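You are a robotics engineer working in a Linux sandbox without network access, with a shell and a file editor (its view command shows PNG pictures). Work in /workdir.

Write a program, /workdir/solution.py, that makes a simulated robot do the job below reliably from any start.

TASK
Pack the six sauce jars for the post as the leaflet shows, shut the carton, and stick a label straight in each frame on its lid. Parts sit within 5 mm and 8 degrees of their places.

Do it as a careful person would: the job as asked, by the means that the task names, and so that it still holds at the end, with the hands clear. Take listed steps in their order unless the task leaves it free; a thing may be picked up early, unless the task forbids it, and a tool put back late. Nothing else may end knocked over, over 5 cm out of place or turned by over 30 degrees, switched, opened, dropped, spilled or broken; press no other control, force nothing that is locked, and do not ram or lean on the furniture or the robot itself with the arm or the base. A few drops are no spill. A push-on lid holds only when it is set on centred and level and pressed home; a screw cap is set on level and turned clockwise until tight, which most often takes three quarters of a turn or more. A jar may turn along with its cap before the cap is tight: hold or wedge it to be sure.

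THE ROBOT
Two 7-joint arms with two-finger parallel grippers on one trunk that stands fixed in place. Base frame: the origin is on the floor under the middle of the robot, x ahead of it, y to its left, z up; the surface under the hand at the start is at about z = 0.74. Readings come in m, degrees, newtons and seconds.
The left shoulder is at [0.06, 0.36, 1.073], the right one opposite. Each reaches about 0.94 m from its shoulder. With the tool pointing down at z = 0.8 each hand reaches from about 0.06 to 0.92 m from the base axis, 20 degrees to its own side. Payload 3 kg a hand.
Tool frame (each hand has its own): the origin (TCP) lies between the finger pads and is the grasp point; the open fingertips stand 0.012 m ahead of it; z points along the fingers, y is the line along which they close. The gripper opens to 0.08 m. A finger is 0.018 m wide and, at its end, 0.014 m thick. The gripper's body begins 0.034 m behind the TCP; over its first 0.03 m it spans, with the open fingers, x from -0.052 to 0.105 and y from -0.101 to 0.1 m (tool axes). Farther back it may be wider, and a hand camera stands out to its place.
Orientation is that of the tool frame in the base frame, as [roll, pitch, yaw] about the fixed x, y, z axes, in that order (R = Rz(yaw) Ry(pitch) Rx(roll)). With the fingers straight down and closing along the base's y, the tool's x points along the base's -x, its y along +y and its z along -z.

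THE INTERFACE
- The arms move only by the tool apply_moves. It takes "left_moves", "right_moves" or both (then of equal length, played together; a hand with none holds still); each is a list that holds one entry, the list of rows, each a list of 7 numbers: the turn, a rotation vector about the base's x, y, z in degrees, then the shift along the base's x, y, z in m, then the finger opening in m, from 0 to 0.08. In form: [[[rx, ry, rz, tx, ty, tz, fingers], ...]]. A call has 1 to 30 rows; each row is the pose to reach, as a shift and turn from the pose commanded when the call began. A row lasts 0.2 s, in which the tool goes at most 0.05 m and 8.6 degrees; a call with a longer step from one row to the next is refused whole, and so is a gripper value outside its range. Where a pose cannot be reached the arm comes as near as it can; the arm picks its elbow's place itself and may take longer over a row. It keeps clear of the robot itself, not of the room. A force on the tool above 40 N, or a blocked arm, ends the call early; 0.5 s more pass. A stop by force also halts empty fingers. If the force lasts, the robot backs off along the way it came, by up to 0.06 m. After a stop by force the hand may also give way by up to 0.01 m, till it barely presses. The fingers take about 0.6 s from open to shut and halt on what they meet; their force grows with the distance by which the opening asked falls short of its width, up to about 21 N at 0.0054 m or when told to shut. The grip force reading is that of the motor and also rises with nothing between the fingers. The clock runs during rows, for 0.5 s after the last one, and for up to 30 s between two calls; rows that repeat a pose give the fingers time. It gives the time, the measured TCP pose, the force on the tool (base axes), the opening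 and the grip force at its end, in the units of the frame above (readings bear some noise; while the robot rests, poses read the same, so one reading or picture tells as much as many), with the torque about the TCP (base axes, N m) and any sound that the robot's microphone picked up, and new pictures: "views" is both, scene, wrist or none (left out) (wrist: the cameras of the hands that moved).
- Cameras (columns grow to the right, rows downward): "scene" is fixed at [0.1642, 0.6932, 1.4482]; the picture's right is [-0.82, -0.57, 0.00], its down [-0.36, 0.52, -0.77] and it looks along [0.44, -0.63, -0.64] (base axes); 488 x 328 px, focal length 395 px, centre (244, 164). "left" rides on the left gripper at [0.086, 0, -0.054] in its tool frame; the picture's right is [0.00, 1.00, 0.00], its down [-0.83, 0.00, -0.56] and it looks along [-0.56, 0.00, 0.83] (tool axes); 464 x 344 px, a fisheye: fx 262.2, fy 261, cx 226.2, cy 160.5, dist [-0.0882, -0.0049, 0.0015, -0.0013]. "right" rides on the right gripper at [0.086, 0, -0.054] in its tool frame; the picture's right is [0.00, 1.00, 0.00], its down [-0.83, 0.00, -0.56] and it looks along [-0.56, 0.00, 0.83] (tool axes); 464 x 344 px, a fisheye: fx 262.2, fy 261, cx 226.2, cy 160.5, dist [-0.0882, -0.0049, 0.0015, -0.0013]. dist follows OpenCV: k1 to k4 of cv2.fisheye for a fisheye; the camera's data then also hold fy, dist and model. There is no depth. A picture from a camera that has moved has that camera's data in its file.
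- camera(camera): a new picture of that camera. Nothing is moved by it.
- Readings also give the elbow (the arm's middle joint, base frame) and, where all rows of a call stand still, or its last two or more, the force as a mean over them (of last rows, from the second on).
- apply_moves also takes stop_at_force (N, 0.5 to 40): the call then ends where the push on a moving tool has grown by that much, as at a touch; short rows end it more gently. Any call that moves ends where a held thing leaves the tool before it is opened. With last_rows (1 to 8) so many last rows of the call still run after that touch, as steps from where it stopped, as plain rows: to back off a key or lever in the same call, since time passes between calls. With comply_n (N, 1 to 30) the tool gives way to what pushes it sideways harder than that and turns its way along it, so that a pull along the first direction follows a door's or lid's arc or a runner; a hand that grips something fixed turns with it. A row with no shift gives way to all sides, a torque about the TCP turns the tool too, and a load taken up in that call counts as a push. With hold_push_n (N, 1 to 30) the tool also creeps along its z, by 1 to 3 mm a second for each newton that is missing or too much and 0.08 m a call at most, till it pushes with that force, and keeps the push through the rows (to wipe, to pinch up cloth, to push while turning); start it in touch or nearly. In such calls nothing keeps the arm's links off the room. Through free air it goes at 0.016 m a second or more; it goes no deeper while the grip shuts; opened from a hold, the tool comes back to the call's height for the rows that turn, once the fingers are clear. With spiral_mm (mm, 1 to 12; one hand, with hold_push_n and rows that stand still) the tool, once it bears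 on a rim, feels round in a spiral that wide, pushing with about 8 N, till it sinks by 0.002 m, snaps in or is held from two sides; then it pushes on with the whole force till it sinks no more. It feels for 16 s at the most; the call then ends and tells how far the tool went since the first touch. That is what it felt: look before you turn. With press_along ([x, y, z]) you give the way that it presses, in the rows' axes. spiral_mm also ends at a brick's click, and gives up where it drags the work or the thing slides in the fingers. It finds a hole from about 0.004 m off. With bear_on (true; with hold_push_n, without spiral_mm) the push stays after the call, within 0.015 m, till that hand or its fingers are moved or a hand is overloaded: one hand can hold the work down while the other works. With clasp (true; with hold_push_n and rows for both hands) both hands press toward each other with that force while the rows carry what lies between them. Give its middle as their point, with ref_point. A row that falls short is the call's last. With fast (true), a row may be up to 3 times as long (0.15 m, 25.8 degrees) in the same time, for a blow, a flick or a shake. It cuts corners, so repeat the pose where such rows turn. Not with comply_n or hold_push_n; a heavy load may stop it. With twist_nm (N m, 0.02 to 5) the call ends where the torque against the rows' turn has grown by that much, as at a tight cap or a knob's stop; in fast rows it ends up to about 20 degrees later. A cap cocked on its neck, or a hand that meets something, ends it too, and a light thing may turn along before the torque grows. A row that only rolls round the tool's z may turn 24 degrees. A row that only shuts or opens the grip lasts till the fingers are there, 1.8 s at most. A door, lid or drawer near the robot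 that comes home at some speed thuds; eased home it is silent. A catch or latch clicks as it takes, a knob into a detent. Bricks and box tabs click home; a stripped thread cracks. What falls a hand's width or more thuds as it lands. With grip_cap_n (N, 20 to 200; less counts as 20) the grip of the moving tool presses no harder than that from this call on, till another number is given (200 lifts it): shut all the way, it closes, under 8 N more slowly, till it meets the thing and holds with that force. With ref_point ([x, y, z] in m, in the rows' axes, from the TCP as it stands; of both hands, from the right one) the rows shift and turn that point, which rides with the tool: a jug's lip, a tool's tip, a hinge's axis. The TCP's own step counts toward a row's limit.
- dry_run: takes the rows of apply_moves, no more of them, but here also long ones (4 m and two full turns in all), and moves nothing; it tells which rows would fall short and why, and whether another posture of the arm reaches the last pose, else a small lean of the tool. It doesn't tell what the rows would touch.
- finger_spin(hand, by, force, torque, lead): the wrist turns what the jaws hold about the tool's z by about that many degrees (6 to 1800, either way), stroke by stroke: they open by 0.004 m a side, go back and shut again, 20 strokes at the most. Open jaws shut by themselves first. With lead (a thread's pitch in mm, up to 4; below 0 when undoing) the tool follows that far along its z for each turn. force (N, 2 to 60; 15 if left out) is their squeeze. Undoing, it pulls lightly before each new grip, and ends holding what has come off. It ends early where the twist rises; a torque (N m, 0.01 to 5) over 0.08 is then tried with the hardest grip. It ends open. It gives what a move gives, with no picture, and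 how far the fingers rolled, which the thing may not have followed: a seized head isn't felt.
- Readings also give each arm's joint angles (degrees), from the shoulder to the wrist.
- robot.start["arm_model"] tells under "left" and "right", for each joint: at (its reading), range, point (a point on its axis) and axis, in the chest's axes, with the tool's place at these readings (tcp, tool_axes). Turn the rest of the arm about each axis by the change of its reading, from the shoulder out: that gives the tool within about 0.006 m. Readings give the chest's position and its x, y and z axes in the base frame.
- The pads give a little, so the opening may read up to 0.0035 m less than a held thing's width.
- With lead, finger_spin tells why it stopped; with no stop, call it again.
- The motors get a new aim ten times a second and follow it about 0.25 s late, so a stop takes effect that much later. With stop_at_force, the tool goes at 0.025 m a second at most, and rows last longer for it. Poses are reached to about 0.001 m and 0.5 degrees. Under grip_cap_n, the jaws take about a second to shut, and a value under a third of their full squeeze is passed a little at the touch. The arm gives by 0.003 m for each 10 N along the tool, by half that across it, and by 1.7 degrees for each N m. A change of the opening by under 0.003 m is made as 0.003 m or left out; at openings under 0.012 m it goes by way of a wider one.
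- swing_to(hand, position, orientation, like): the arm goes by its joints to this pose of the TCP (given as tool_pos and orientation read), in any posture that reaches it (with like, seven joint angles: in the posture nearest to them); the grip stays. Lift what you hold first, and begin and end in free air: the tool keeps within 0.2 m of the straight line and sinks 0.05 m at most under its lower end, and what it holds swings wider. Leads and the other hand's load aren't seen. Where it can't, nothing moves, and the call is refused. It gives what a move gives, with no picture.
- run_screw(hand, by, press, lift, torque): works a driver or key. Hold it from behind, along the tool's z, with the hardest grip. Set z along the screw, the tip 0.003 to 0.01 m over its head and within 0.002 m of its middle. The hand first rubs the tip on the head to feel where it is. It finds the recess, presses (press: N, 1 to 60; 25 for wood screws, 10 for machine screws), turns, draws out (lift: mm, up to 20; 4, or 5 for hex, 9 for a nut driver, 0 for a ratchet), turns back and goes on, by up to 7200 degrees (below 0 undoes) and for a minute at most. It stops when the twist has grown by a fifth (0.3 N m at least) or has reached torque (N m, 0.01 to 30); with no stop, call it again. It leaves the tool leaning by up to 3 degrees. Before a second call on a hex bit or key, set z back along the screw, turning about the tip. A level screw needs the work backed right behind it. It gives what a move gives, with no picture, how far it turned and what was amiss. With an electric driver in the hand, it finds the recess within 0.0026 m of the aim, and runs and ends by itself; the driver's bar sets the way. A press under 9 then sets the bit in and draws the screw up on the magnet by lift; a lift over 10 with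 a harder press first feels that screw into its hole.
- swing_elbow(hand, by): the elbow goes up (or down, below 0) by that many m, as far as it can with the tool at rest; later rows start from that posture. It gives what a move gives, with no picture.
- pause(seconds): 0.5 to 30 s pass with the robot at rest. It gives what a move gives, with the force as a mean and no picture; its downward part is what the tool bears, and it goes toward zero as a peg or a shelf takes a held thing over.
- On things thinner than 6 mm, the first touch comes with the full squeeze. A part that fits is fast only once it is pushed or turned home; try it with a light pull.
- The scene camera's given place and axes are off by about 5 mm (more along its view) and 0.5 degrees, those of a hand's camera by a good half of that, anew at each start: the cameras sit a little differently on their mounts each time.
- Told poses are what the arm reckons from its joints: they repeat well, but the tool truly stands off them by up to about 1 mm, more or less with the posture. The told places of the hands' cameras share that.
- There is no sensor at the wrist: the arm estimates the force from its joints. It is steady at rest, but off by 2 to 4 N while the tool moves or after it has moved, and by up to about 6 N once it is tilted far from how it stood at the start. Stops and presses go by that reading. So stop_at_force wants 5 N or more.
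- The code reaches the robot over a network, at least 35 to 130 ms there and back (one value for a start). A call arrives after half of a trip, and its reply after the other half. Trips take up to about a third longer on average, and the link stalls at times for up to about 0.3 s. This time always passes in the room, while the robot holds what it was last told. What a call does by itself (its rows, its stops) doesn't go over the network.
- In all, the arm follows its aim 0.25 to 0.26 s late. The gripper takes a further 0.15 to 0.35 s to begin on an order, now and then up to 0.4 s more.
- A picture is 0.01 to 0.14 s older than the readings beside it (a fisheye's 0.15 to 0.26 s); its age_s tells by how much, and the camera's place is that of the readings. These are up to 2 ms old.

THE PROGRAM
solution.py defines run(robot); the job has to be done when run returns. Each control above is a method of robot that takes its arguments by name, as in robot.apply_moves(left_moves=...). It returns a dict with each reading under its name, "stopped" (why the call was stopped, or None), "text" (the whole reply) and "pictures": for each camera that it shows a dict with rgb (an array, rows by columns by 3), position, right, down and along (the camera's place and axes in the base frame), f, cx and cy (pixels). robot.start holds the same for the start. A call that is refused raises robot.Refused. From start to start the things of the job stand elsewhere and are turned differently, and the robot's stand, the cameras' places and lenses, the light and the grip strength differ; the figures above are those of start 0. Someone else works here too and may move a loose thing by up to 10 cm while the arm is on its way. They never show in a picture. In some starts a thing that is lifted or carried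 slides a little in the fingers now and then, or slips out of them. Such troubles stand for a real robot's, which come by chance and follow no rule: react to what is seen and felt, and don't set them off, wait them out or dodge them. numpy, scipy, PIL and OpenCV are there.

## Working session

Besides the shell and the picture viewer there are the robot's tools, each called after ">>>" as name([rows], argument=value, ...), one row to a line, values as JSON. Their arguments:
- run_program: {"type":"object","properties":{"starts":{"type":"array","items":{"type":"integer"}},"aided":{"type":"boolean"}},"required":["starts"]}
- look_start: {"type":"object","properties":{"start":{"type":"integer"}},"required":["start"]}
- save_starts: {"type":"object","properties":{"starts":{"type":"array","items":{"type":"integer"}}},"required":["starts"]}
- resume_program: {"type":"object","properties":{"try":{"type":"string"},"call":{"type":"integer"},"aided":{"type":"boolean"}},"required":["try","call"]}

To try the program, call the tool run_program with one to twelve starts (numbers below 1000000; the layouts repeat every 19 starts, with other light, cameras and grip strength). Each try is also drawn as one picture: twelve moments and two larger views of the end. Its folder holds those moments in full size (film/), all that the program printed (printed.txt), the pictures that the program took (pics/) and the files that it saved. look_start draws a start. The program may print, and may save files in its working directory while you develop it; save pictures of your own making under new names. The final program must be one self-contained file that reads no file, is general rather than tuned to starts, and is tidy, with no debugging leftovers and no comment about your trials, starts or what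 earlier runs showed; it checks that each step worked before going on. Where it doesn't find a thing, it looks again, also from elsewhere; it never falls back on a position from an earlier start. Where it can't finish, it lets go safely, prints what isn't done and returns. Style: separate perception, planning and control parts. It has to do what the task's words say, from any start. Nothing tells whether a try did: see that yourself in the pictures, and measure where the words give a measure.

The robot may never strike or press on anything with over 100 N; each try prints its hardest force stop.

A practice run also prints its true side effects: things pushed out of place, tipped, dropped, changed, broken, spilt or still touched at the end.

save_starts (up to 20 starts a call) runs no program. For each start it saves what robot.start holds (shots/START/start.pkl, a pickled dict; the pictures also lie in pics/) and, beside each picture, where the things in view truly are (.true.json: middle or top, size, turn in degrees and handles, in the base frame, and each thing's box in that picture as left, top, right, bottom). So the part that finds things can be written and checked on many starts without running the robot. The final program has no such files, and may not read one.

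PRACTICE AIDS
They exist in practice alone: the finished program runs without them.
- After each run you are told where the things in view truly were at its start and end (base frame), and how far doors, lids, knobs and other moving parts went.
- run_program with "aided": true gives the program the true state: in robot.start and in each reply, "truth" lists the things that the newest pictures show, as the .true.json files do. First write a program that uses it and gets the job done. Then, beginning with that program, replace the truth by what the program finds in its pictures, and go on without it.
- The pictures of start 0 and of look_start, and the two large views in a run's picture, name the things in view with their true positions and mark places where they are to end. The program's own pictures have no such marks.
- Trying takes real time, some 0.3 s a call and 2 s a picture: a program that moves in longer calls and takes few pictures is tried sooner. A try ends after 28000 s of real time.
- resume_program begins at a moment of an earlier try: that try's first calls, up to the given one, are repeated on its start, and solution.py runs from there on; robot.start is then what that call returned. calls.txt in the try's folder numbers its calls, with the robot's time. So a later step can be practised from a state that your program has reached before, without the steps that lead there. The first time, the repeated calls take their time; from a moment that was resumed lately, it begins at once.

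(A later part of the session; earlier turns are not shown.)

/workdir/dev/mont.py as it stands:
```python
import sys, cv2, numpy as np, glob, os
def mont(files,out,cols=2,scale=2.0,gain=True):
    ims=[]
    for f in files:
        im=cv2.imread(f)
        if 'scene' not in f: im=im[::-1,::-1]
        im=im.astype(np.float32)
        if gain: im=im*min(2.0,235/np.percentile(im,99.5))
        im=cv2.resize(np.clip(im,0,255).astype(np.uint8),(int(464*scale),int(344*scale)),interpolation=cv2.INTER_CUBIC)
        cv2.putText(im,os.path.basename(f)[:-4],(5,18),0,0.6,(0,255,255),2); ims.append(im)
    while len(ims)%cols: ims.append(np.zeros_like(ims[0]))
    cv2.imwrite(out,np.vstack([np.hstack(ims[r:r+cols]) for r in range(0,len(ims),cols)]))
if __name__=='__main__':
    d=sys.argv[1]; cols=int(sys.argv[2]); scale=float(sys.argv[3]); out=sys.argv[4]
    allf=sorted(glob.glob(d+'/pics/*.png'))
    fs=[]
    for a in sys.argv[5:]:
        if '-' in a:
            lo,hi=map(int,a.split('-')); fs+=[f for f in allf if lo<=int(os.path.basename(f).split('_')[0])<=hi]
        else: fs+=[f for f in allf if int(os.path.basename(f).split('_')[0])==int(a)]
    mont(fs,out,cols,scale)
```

>>> run_program(starts=[0])

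```text
start 0: the program ran to its end; ended at 105 s after 77 calls; force stops 0; side effects: none; picture: runs/004_start0/film.png
truly, at the start (base frame, m): jar carton middle [0.654, -0.001, 0.763], turned -90.0 degrees; foam pad middle [0.455, 0.018, 0.745], turned -100.0 degrees; long divider middle [0.535, 0.299, 0.764], turned -101.0 degrees; short divider middle [0.493, 0.307, 0.764], turned -101.0 degrees; short divider middle [0.452, 0.315, 0.764], turned -101.0 degrees; net sleeve middle [0.396, -0.159, 0.764], turned 85.0 degrees; sauce jar middle [0.586, -0.164, 0.775], turned -130.0 degrees; net sleeve middle [0.418, -0.246, 0.764], turned 107.0 degrees; sauce jar middle [0.59, -0.252, 0.775], turned -111.0 degrees; net sleeve middle [0.418, -0.33, 0.764], turned 124.0 degrees; sauce jar middle [0.586, -0.343, 0.775], turned -97.0 degrees; net sleeve middle [0.497, -0.129, 0.764], turned 118.0 degrees; sauce jar middle [0.698, -0.167, 0.775], turned -67.0 degrees; net sleeve middle [0.501, -0.212, 0.764], turned 170.0 degrees; sauce jar middle [0.708, -0.243, 0.775], turned -36.0 degrees; net sleeve middle [0.516, -0.337, 0.764], turned -172.0 degrees
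truly, at the end (base frame, m): jar carton middle [0.654, -0.001, 0.763], turned -90.0 degrees; foam pad middle [0.455, 0.018, 0.745], turned -100.0 degrees; long divider middle [0.535, 0.299, 0.764], turned -101.0 degrees; short divider middle [0.493, 0.307, 0.764], turned -101.0 degrees; short divider middle [0.452, 0.315, 0.764], turned -101.0 degrees; net sleeve middle [0.396, -0.159, 0.764], turned 85.0 degrees; sauce jar middle [0.586, -0.164, 0.775], turned -130.0 degrees; net sleeve middle [0.418, -0.246, 0.764], turned 107.0 degrees; sauce jar middle [0.59, -0.252, 0.775], turned -111.0 degrees; net sleeve middle [0.418, -0.33, 0.764], turned 124.0 degrees; net sleeve middle [0.497, -0.129, 0.764], turned 118.0 degrees; sauce jar middle [0.698, -0.167, 0.775], turned -67.0 degrees; net sleeve middle [0.501, -0.212, 0.764], turned 170.0 degrees; sauce jar middle [0.708, -0.243, 0.775], turned -36.0 degrees; net sleeve middle [0.516, -0.337, 0.764], turned -172.0 degrees; carton lid middle [0.659, 0.279, 0.791], turned -98.0 degrees
1 stop None t 55.8
left -> [0.8254 0.278  0.9071] at [0.8255 0.2779 0.9075] [-179.9, -0.4, 119.6] F [0.1 0.6 0.3] open 0.0799 0.0 stop None t 58.2
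left -> [0.8208 0.27   0.9071] at [0.8209 0.2704 0.9071] [179.9, 0.2, -180.0] F [0.9 0.1 0.7] open 0.0799 0.0 stop None t 60.9
left -> [0.823  0.2641 0.9071] at [0.8228 0.2641 0.9068] [-179.7, -0.1, -139.9] F [ 0.   1.1 -0.8] open 0.0799 0.2 stop None t 63.1
left -> [0.7  0.3  0.98] at [0.6999 0.2995 0.9794] [179.6, 0.2, 179.6] F [-0.5  0.1 -0.3] open 0.0799 0.2 stop None t 65.0
left -> [0.76 0.36 0.87] at [0.7601 0.3599 0.871 ] [-179.9, 19.8, 105.2] F [-0.5  1.  -0.7] open 0.0799 0.1 stop None t 68.0
left -> [0.6  0.3  0.98] at [0.5999 0.3006 0.9794] [-179.9, 0.1, -179.5] F [ 0.   0.2 -0.6] open 0.0799 0.0 stop None t 70.6
left -> [0.4918 0.301  0.8674] at [0.4917 0.301  0.8681] [-179.8, -9.9, 78.6] F [0.3 0.1 0.5] open 0.0799 0.1 stop None t 74.2
left -> [0.4964 0.302  0.8674] at [0.4963 0.3015 0.867 ] [179.6, -10.0, 123.9] F [0.2 0.5 0.3] open 0.0799 0.2 stop None t 76.5
left -> [0.499  0.3058 0.8674] at [0.4992 0.3058 0.8674] [-179.5, -10.1, 169.0] F [-0.6  0.  -0.4] open 0.0799 0.0 stop None t 78.9
left -> [0.498  0.3104 0.8674] at [0.4983 0.311  0.8677] [179.8, -10.3, -145.8] F [ 0.3 -0.5  0. ] open 0.0799 0.0 stop None t 81.1
left -> [0.4942 0.313  0.8674] at [0.4938 0.313  0.867 ] [-179.8, -9.9, -101.3] F [0.4 0.  0.1] open 0.0799 0.1 stop None t 83.4
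left -> [0.45 0.45 1.05] at [0.4505 0.4494 1.0501] [179.9, 0.3, 179.7] F [-0.5  0.2 -0.6] open 0.0799 0.1 stop None t 86.0
right -> [ 0.4934 -0.129   0.8588] at [ 0.4936 -0.129   0.8591] [-179.8, -0.1, -180.0] F [ 1.2 -1.  -1. ] open 0.0799 0.2 stop None t 89.4
right -> [ 0.5824 -0.164   0.8788] at [ 0.5821 -0.1646  0.8793] [179.9, 0.0, -180.0] F [ 0.1  0.7 -0.5] open 0.0799 0.1 stop None t 91.1
right -> [ 0.4952 -0.1321  0.8588] at [ 0.4956 -0.1317  0.8585] [179.9, 0.0, -120.0] F [-0.1 -0.1 -0.7] open 0.0799 0.0 stop None t 93.7
right -> [ 0.5842 -0.1671  0.8788] at [ 0.5845 -0.1672  0.8784] [179.9, 0.0, -120.0] F [ 0.7 -1.2 -1.6] open 0.0799 0.1 stop None t 95.4
right -> [0.4519 0.0233 0.8648] at [0.4516 0.0234 0.8651] [-179.7, -10.1, 120.0] F [-0.6 -1.6 -0.6] open 0.0799 0.1 stop None t 99.6
right -> [0.4488 0.018  0.8648] at [0.449  0.0175 0.8652] [-179.9, -10.0, 179.8] F [-0.7 -0.3 -1. ] open 0.0799 0.1 stop None t 102.3
right -> [0.4519 0.0127 0.8648] at [0.4518 0.0132 0.8642] [179.9, -9.9, -119.7] F [ 0.6  1.4 -1.5] open 0.0799 0.0 stop None t 104.9
```

```bash
cd /workdir; d=$(ls -d runs/* | tail -1); echo $d; ls $d/pics/*.png | wc -l; ls $d/pics/*.png | xargs -n1 basename | tr '\n' ' '
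```

```text
runs/004_start0
37
000_left.png 000_right.png 000_scene.png 004_left.png 006_left.png 008_left.png 011_left.png 013_left.png 017_left.png 019_left.png 021_left.png 024_left.png 026_left.png 028_left.png 031_left.png 034_left.png 038_left.png 042_left.png 044_left.png 047_left.png 049_left.png 053_left.png 056_left.png 058_left.png 062_left.png 066_left.png 068_left.png 070_left.png 073_left.png 075_left.png 079_right.png 081_right.png 083_right.png 086_right.png 088_right.png 091_right.png 093_right.png 
```

```bash
cd /workdir; python3 dev/mont.py runs/004_start0 2 2 tmp/a.png 28-38; python3 dev/mont.py runs/004_start0 3 1.4 tmp/b.png 42-70;  python3 dev/mont.py runs/004_start0 2 2 tmp/c.png 62 79 81 8
```

```text
(no output)
```

View /workdir/tmp/a.png

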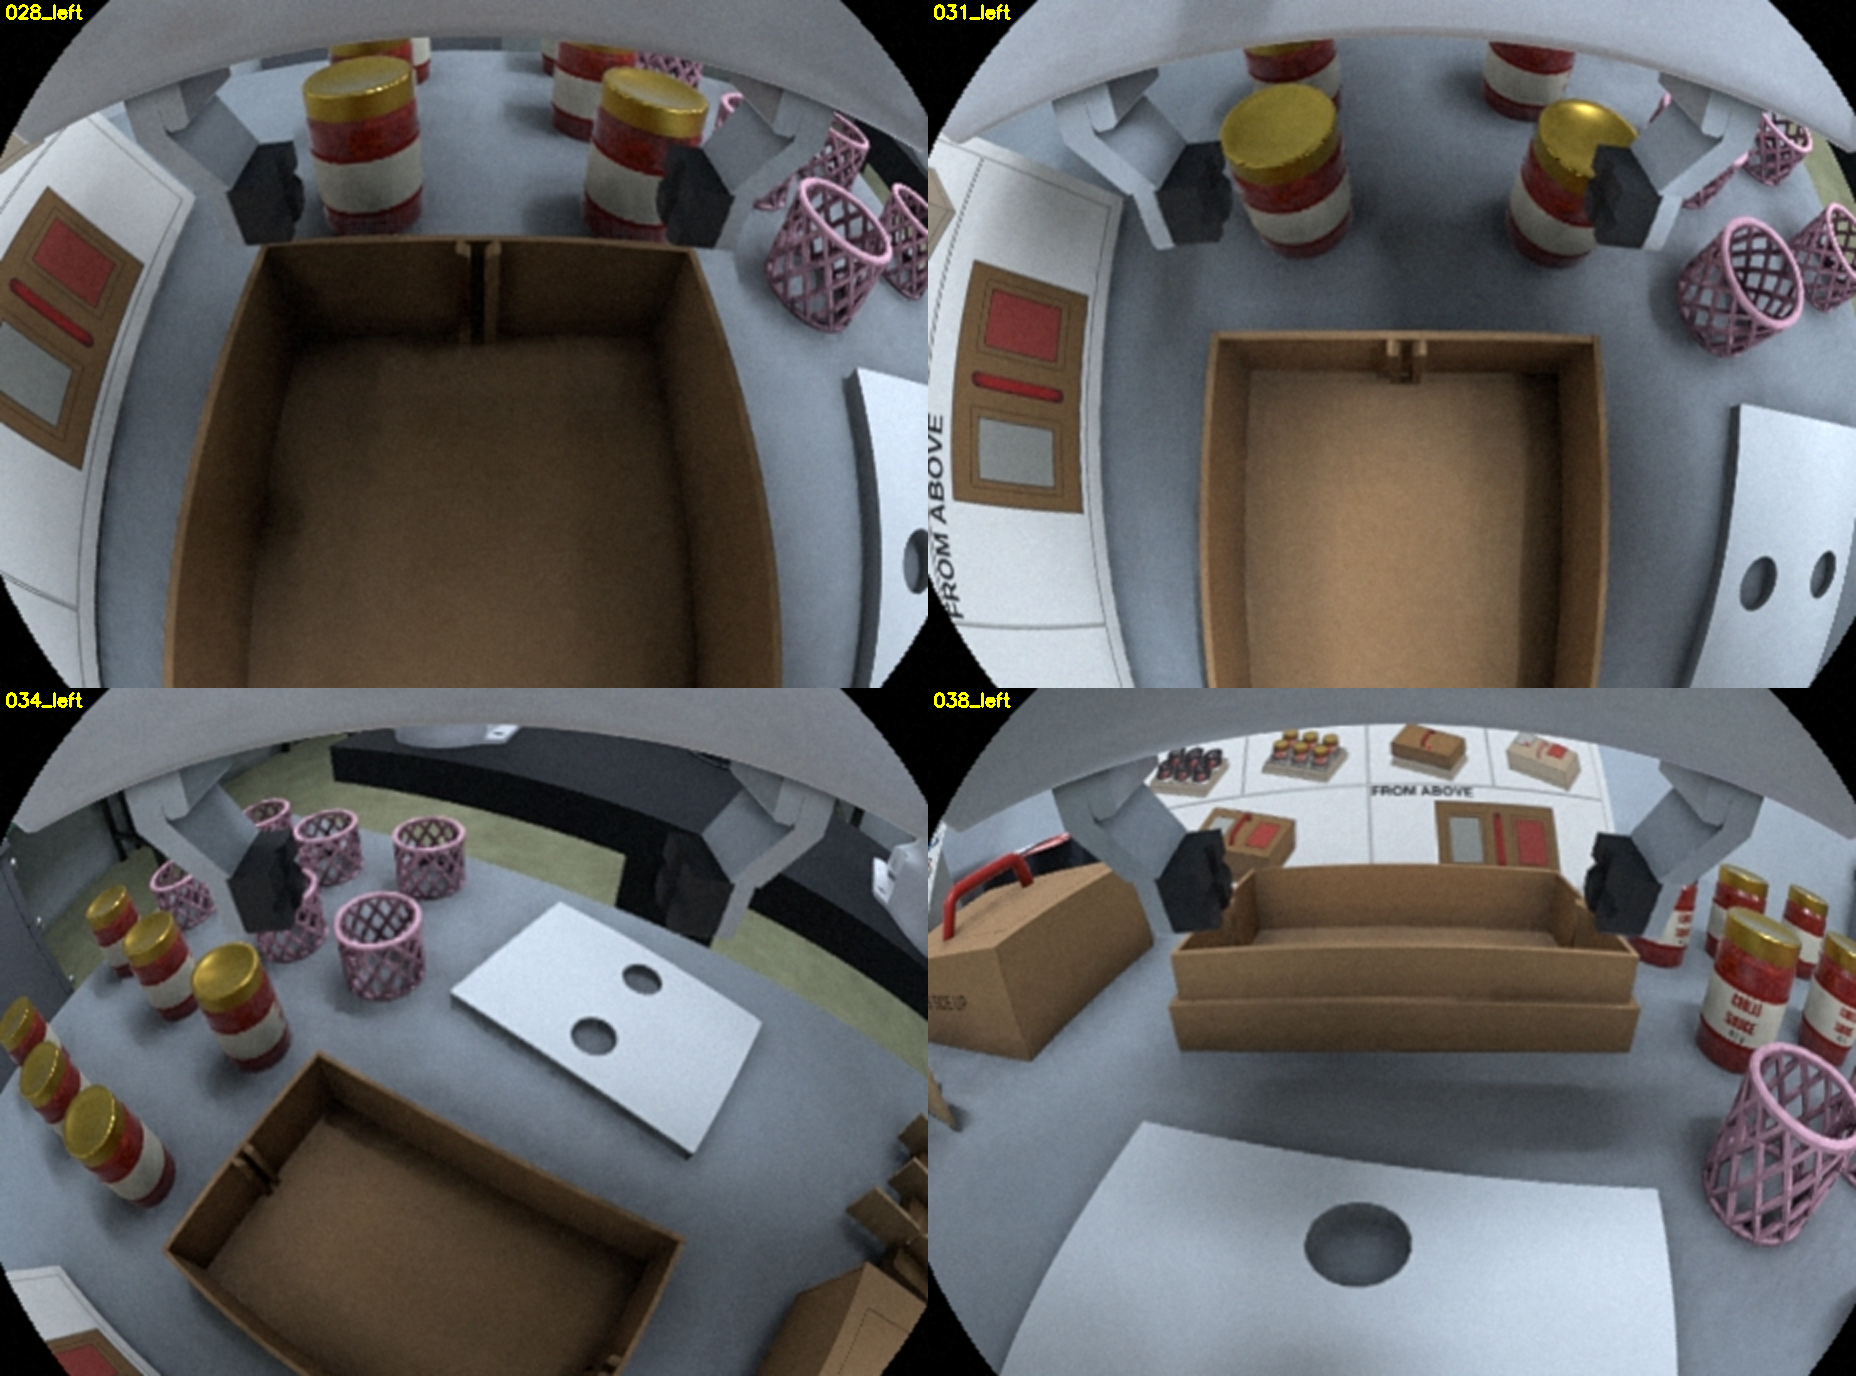

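View /workdir/tmp/b.png

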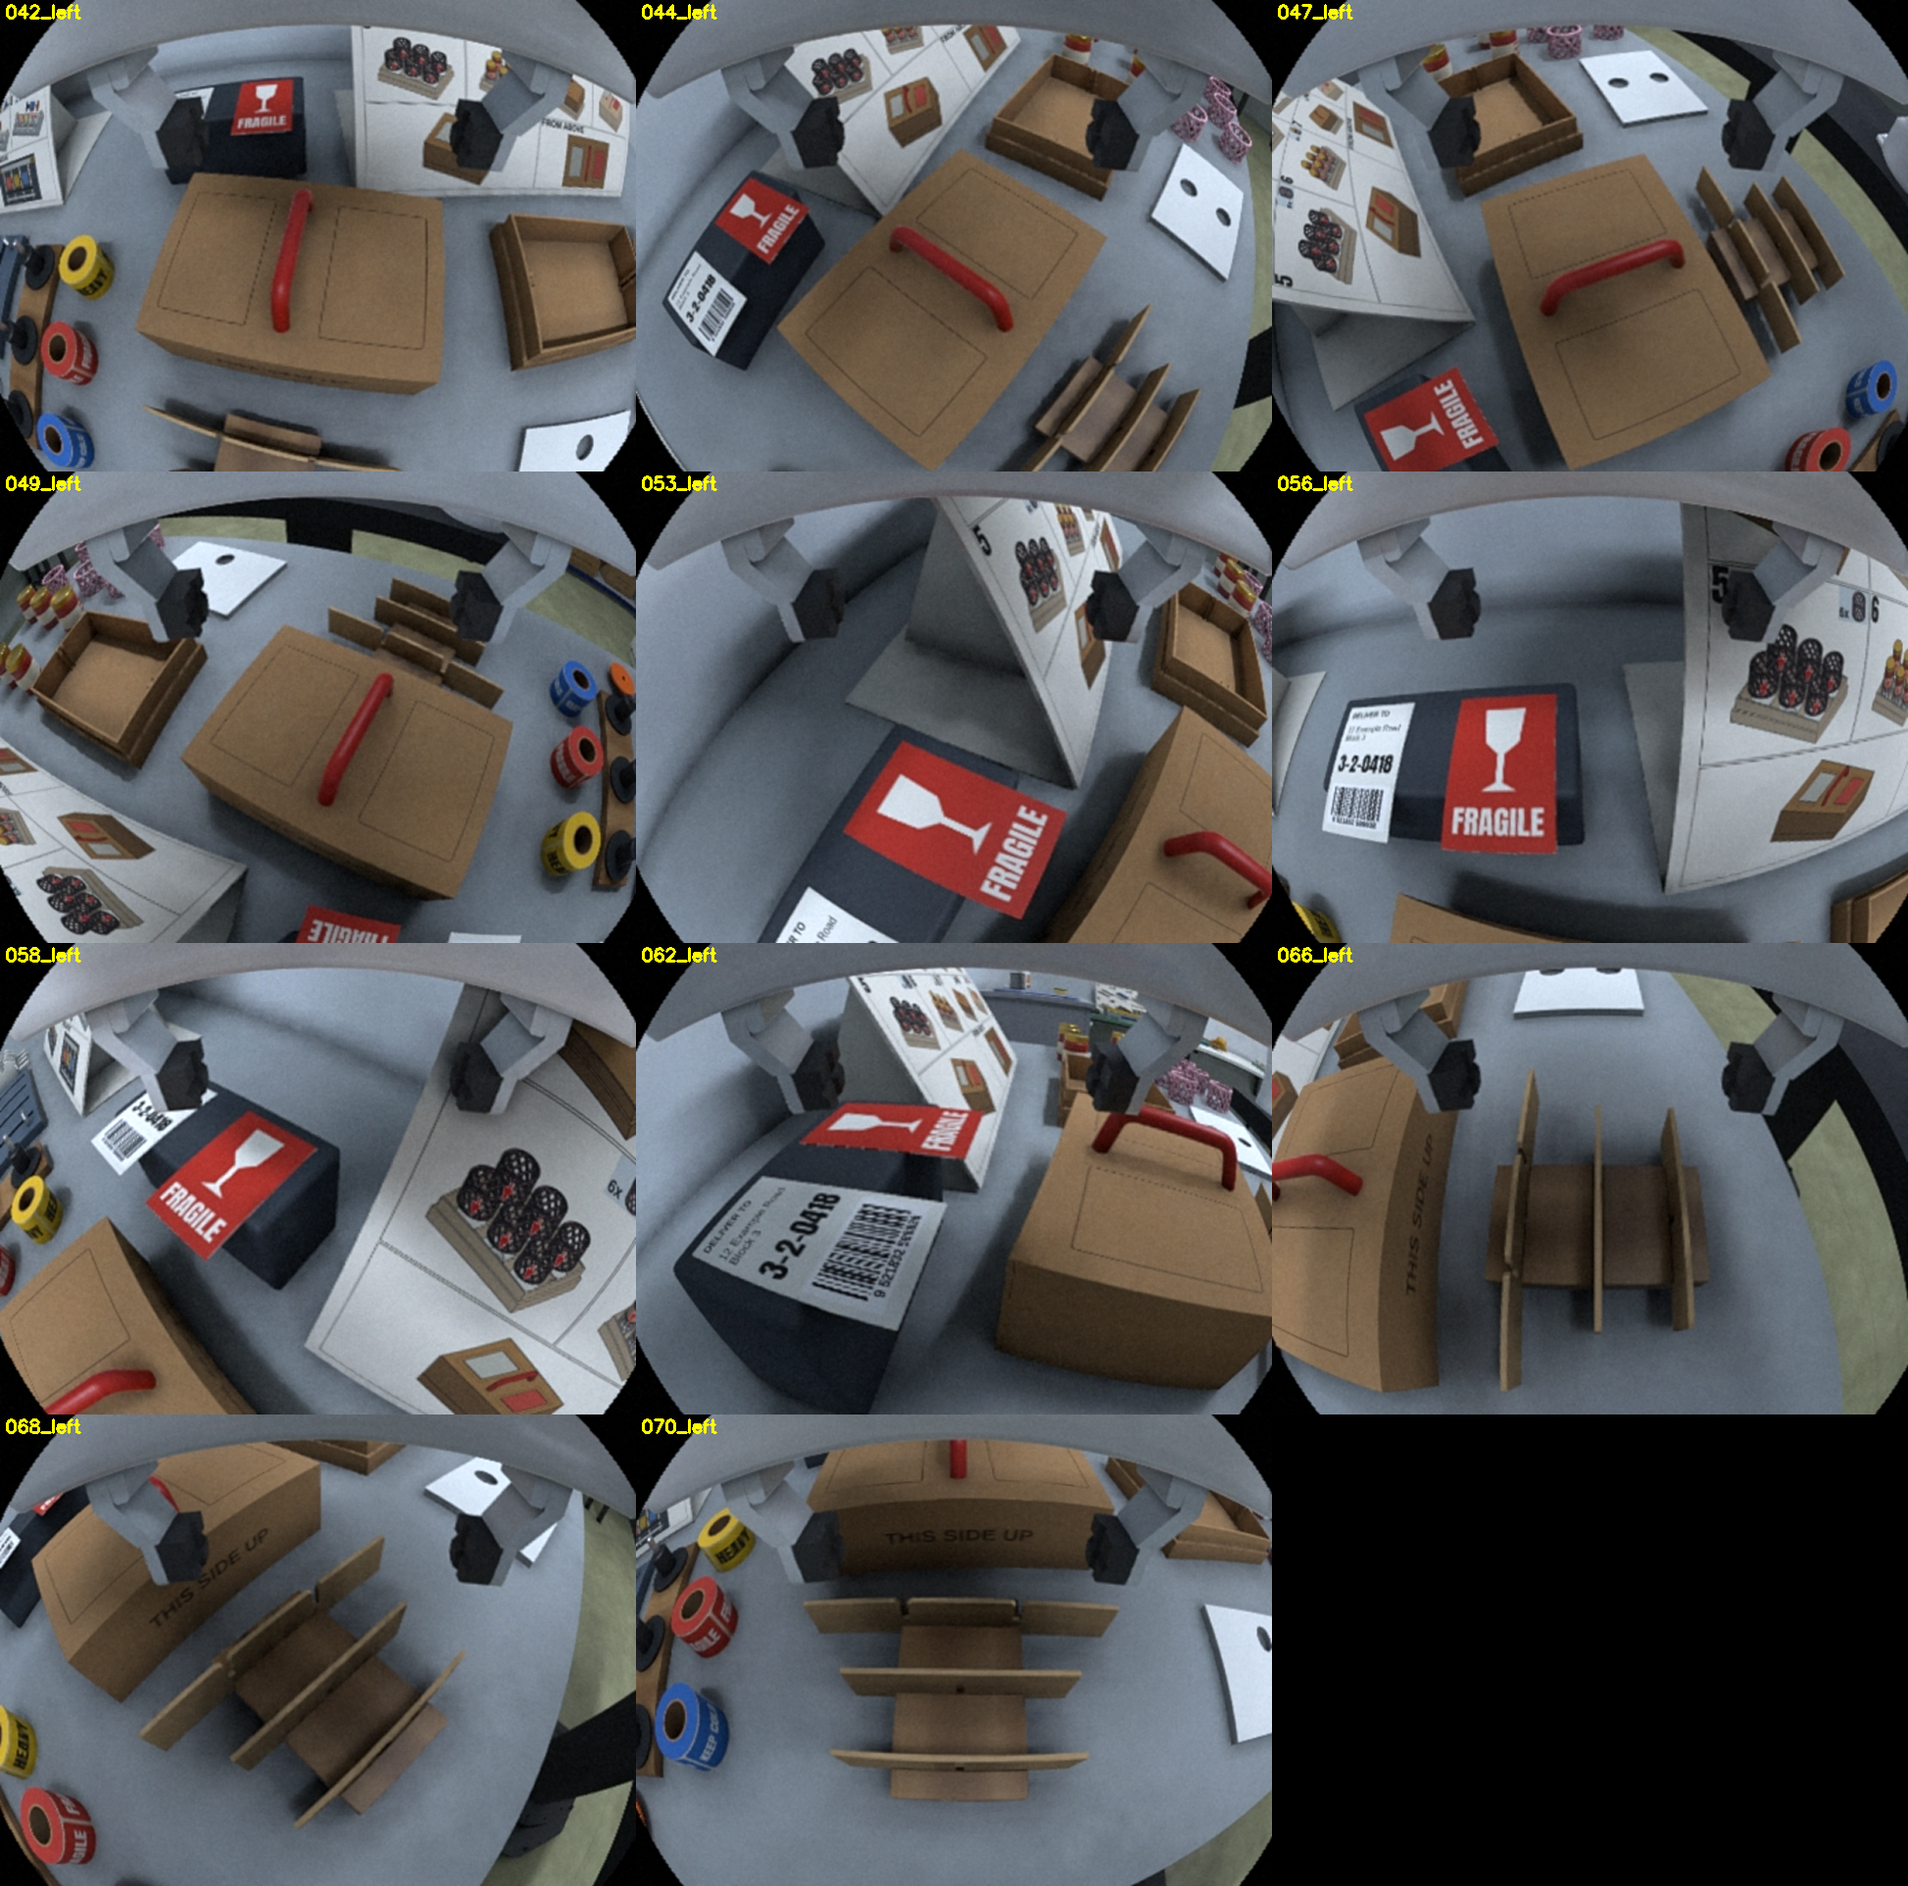

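View /workdir/tmp/c.png

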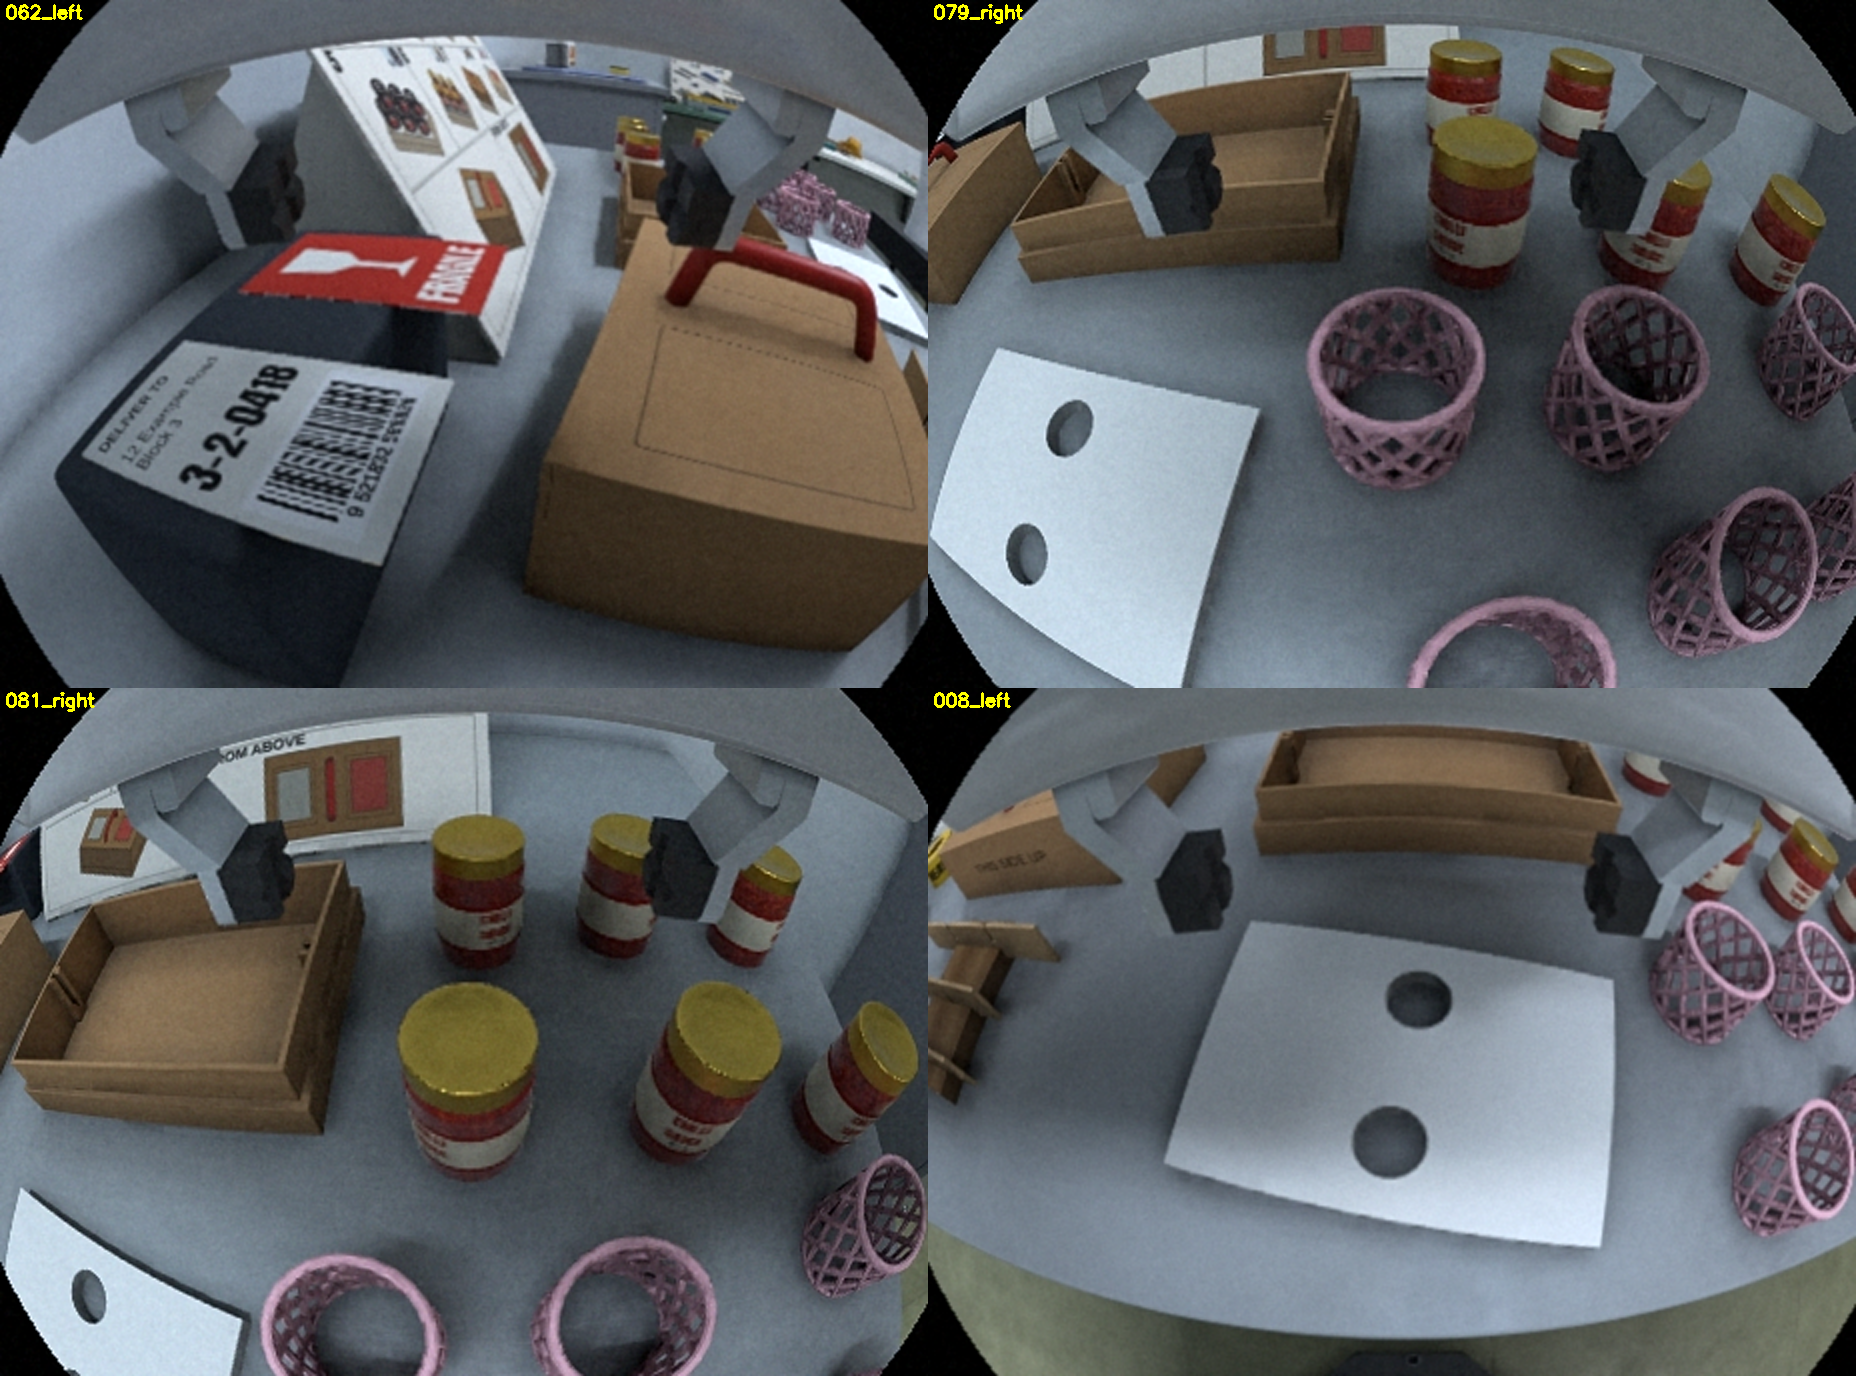

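```bash
cd /workdir; cat > dev/p0_geom.py <<'EOF'
import itertools

import cv2
import numpy as np
from scipy import ndimage
from scipy.spatial.transform import Rotation

# ---------------------------------------------------------------------------
# Geometry: poses are 4 x 4 matrices, lengths are in m, angles in degrees
# ---------------------------------------------------------------------------

MM = 0.001
X, Y, Z = np.eye(3)
DOWN = np.diag([-1.0, 1.0, -1.0, 1.0])      # fingers down, hand camera looking ahead


def shift(x=0.0, y=0.0, z=0.0):
    pose = np.eye(4)
    pose[:3, 3] = x, y, z
    return pose


def turn(axis, degrees):
    pose = np.eye(4)
    pose[:3, :3] = Rotation.from_rotvec(np.asarray(axis) * degrees, degrees=True).as_matrix()
    return pose


def upright(x, y, z, yaw=0.0):
    return shift(x, y, z) @ turn(Z, yaw)


def inverse(pose):
    out = np.eye(4)
    out[:3, :3] = pose[:3, :3].T
    out[:3, 3] = -pose[:3, :3].T @ pose[:3, 3]
    return out


def apply(pose, points):
    return np.asarray(points) @ pose[:3, :3].T + pose[:3, 3]


def nudged(pose, twist):
    """The pose after a small shift and turn (radians), both in its own axes."""
    step = shift(*twist[:3])
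    step[:3, :3] = Rotation.from_rotvec(twist[3:]).as_matrix()
    return pose @ step


def twist_of(pose):
    return np.r_[pose[:3, 3], Rotation.from_matrix(pose[:3, :3]).as_rotvec()]


def yaw_of(pose):
    return np.degrees(np.arctan2(pose[1, 0] - pose[0, 1], pose[0, 0] + pose[1, 1]))


def lean_of(pose):
    return np.degrees(np.arccos(np.clip(pose[2, 2], -1, 1)))


def wrap(degrees, period=360.0):
    return (degrees + period / 2) % period - period / 2


def unit(vectors):
    return vectors / np.maximum(np.linalg.norm(vectors, axis=-1, keepdims=True), 1e-12)


def flat_distance(a, b):
    return float(np.linalg.norm(a[:2, 3] - b[:2, 3]))

EOF
cat > dev/t1.py <<'EOF'
import pickle,sys,cv2,numpy as np
log=pickle.load(open('runs/004_start0/log.pkl','rb'))
r=log['car0']; print(r.keys()); print(r['text'][:200])
im=r['pictures']['left']['rgb']
crop=im[60:130,90:200]
a=cv2.resize(crop,None,fx=7,fy=7,interpolation=cv2.INTER_NEAREST)
s=pickle.load(open('shots/4/start.pkl','rb'))['pictures']['left']['rgb']
b=cv2.resize(s[20:90,90:200],None,fx=7,fy=7,interpolation=cv2.INTER_NEAREST)
cv2.imwrite('tmp/a.png',np.clip(np.hstack([a,b]).astype(float)*1.5,0,255)[...,::-1].astype(np.uint8))
for i in range(19):
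    s=pickle.load(open(f'shots/{i}/start.pkl','rb'))
    for c in ('left','right'):
        p=s['pictures'][c]; im=p['rgb'].astype(float)
        body=im[332:342,200:260].reshape(-1,3)
        g=im.mean(2); hp=g-cv2.GaussianBlur(g,(0,0),1.5)
        valid=cv2.GaussianBlur(g,(0,0),1.0)>8
        yy,xx=np.nonzero(~valid); rr=np.hypot(xx-p['cx'],yy-p['cy']); rr=rr[rr>225]
        print(i,c,p['f'],p['fy'],p['cx'],p['cy'],p['dist'],'body',body.mean(0).round(),'med',np.median(im[valid],0),'noise',round(1.48*np.median(abs(hp[valid])),2),'black r',np.percentile(rr,1).round())
EOF
python3 dev/t1.py
```

```text
dict_keys(['stopped', 'text', 'taken', 'pictures'])
taken
0 left 262.2 261.0 226.2 160.5 [-0.0882 -0.0049  0.0015 -0.0013] body [67. 72. 76.] med [75. 75. 79.] noise 2.01 black r 260.0
0 right 262.2 261.0 226.2 160.5 [-0.0882 -0.0049  0.0015 -0.0013] body [75. 81. 83.] med [76. 81. 79.] noise 2.18 black r 260.0
1 left 262.2 261.0 226.2 160.5 [-0.0882 -0.0049  0.0015 -0.0013] body [57. 64. 66.] med [77. 80. 82.] noise 1.42 black r 260.0
1 right 262.2 261.0 226.2 160.5 [-0.0882 -0.0049  0.0015 -0.0013] body [56. 58. 59.] med [69. 70. 66.] noise 1.57 black r 260.0
2 left 262.2 261.0 226.2 160.5 [-0.0882 -0.0049  0.0015 -0.0013] body [88. 75. 61.] med [74. 65. 59.] noise 1.21 black r 260.0
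2 right 262.2 261.0 226.2 160.5 [-0.0882 -0.0049  0.0015 -0.0013] body [87. 85. 78.] med [90. 87. 76.] noise 1.32 black r 260.0
3 left 262.2 261.0 226.2 160.5 [-0.0882 -0.0049  0.0015 -0.0013] body [118. 117. 115.] med [99. 95. 93.] noise 1.95 black r 261.0
3 right 262.2 261.0 226.2 160.5 [-0.0882 -0.0049  0.0015 -0.0013] body [136. 136. 135.] med [96. 91. 84.] noise 1.54 black r 261.0
4 left 262.2 261.0 226.2 160.5 [-0.0882 -0.0049  0.0015 -0.0013] body [65. 61. 62.] med [69. 60. 59.] noise 2.41 black r 260.0
4 right 262.2 261.0 226.2 160.5 [-0.0882 -0.0049  0.0015 -0.0013] body [125. 126. 127.] med [70. 72. 73.] noise 1.09 black r 260.0
5 left 262.2 261.0 226.2 160.5 [-0.0882 -0.0049  0.0015 -0.0013] body [113. 110. 105.] med [79. 72. 66.] noise 1.74 black r 260.0
5 right 262.2 261.0 226.2 160.5 [-0.0882 -0.0049  0.0015 -0.0013] body [100.  98.  96.] med [80. 77. 72.] noise 1.5 black r 261.0
6 left 262.2 261.0 226.2 160.5 [-0.0882 -0.0049  0.0015 -0.0013] body [109. 108. 106.] med [86. 79. 77.] noise 1.38 black r 260.0
6 right 262.2 261.0 226.2 160.5 [-0.0882 -0.0049  0.0015 -0.0013] body [111. 112. 115.] med [73. 70. 64.] noise 1.07 black r 261.0
7 left 262.2 261.0 226.2 160.5 [-0.0882 -0.0049  0.0015 -0.0013] body [120. 130. 138.] med [104. 106. 110.] noise 1.56 black r 261.0
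7 right 262.2 261.0 226.2 160.5 [-0.0882 -0.0049  0.0015 -0.0013] body [124. 132. 135.] med [87. 92. 92.] noise 2.14 black r 260.0
8 left 262.2 261.0 226.2 160.5 [-0.0882 -0.0049  0.0015 -0.0013] body [124. 133. 136.] med [79. 82. 85.] noise 3.15 black r 260.0
8 right 262.2 261.0 226.2 160.5 [-0.0882 -0.0049  0.0015 -0.0013] body [55. 61. 63.] med [71. 75. 73.] noise 2.55 black r 260.0
9 left 262.2 261.0 226.2 160.5 [-0.0882 -0.0049  0.0015 -0.0013] body [121. 128. 134.] med [88. 86. 85.] noise 2.91 black r 261.0
9 right 262.2 261.0 226.2 160.5 [-0.0882 -0.0049  0.0015 -0.0013] body [72. 78. 81.] med [74. 78. 77.] noise 2.63 black r 260.0
10 left 262.2 261.0 226.2 160.5 [-0.0882 -0.0049  0.0015 -0.0013] body [66. 71. 73.] med [74. 75. 77.] noise 2.03 black r 260.0
10 right 262.2 261.0 226.2 160.5 [-0.0882 -0.0049  0.0015 -0.0013] body [60. 63. 63.] med [65. 67. 65.] noise 1.59 black r 260.0
11 left 262.2 261.0 226.2 160.5 [-0.0882 -0.0049  0.0015 -0.0013] body [66. 68. 70.] med [77. 74. 73.] noise 1.65 black r 260.0
11 right 262.2 261.0 226.2 160.5 [-0.0882 -0.0049  0.0015 -0.0013] body [67. 68. 66.] med [79. 78. 71.] noise 2.01 black r 260.0
12 left 262.2 261.0 226.2 160.5 [-0.0882 -0.0049  0.0015 -0.0013] body [81. 83. 82.] med [79. 76. 76.] noise 2.86 black r 261.0
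12 right 262.2 261.0 226.2 160.5 [-0.0882 -0.0049  0.0015 -0.0013] body [93. 88. 84.] med [75. 70. 64.] noise 1.17 black r 261.0
13 left 262.2 261.0 226.2 160.5 [-0.0882 -0.0049  0.0015 -0.0013] body [67. 68. 66.] med [84. 79. 76.] noise 1.4 black r 260.0
13 right 262.2 261.0 226.2 160.5 [-0.0882 -0.0049  0.0015 -0.0013] body [105. 108. 108.] med [67. 67. 63.] noise 1.33 black r 260.0
14 left 262.2 261.0 226.2 160.5 [-0.0882 -0.0049  0.0015 -0.0013] body [108. 107. 104.] med [80. 78. 76.] noise 3.23 black r 260.0
14 right 262.2 261.0 226.2 160.5 [-0.0882 -0.0049  0.0015 -0.0013] body [67. 67. 68.] med [71. 71. 70.] noise 1.38 black r 260.0
15 left 262.2 261.0 226.2 160.5 [-0.0882 -0.0049  0.0015 -0.0013] body [67. 67. 65.] med [77. 72. 70.] noise 2.0 black r 261.0
15 right 262.2 261.0 226.2 160.5 [-0.0882 -0.0049  0.0015 -0.0013] body [122. 121. 122.] med [84. 80. 74.] noise 1.6 black r 260.0
16 left 262.2 261.0 226.2 160.5 [-0.0882 -0.0049  0.0015 -0.0013] body [86. 84. 83.] med [83. 81. 85.] noise 2.16 black r 260.0
16 right 262.2 261.0 226.2 160.5 [-0.0882 -0.0049  0.0015 -0.0013] body [135. 144. 157.] med [88. 90. 93.] noise 1.61 black r 261.0
17 left 262.2 261.0 226.2 160.5 [-0.0882 -0.0049  0.0015 -0.0013] body [127. 121. 118.] med [83. 79. 78.] noise 2.69 black r 260.0
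17 right 262.2 261.0 226.2 160.5 [-0.0882 -0.0049  0.0015 -0.0013] body [118. 126. 133.] med [85. 88. 88.] noise 2.07 black r 260.0
18 left 262.2 261.0 226.2 160.5 [-0.0882 -0.0049  0.0015 -0.0013] body [131. 134. 140.] med [90. 88. 91.] noise 1.57 black r 261.0
18 right 262.2 261.0 226.2 160.5 [-0.0882 -0.0049  0.0015 -0.0013] body [82. 81. 79.] med [80. 77. 69.] noise 1.4 black r 260.0
```

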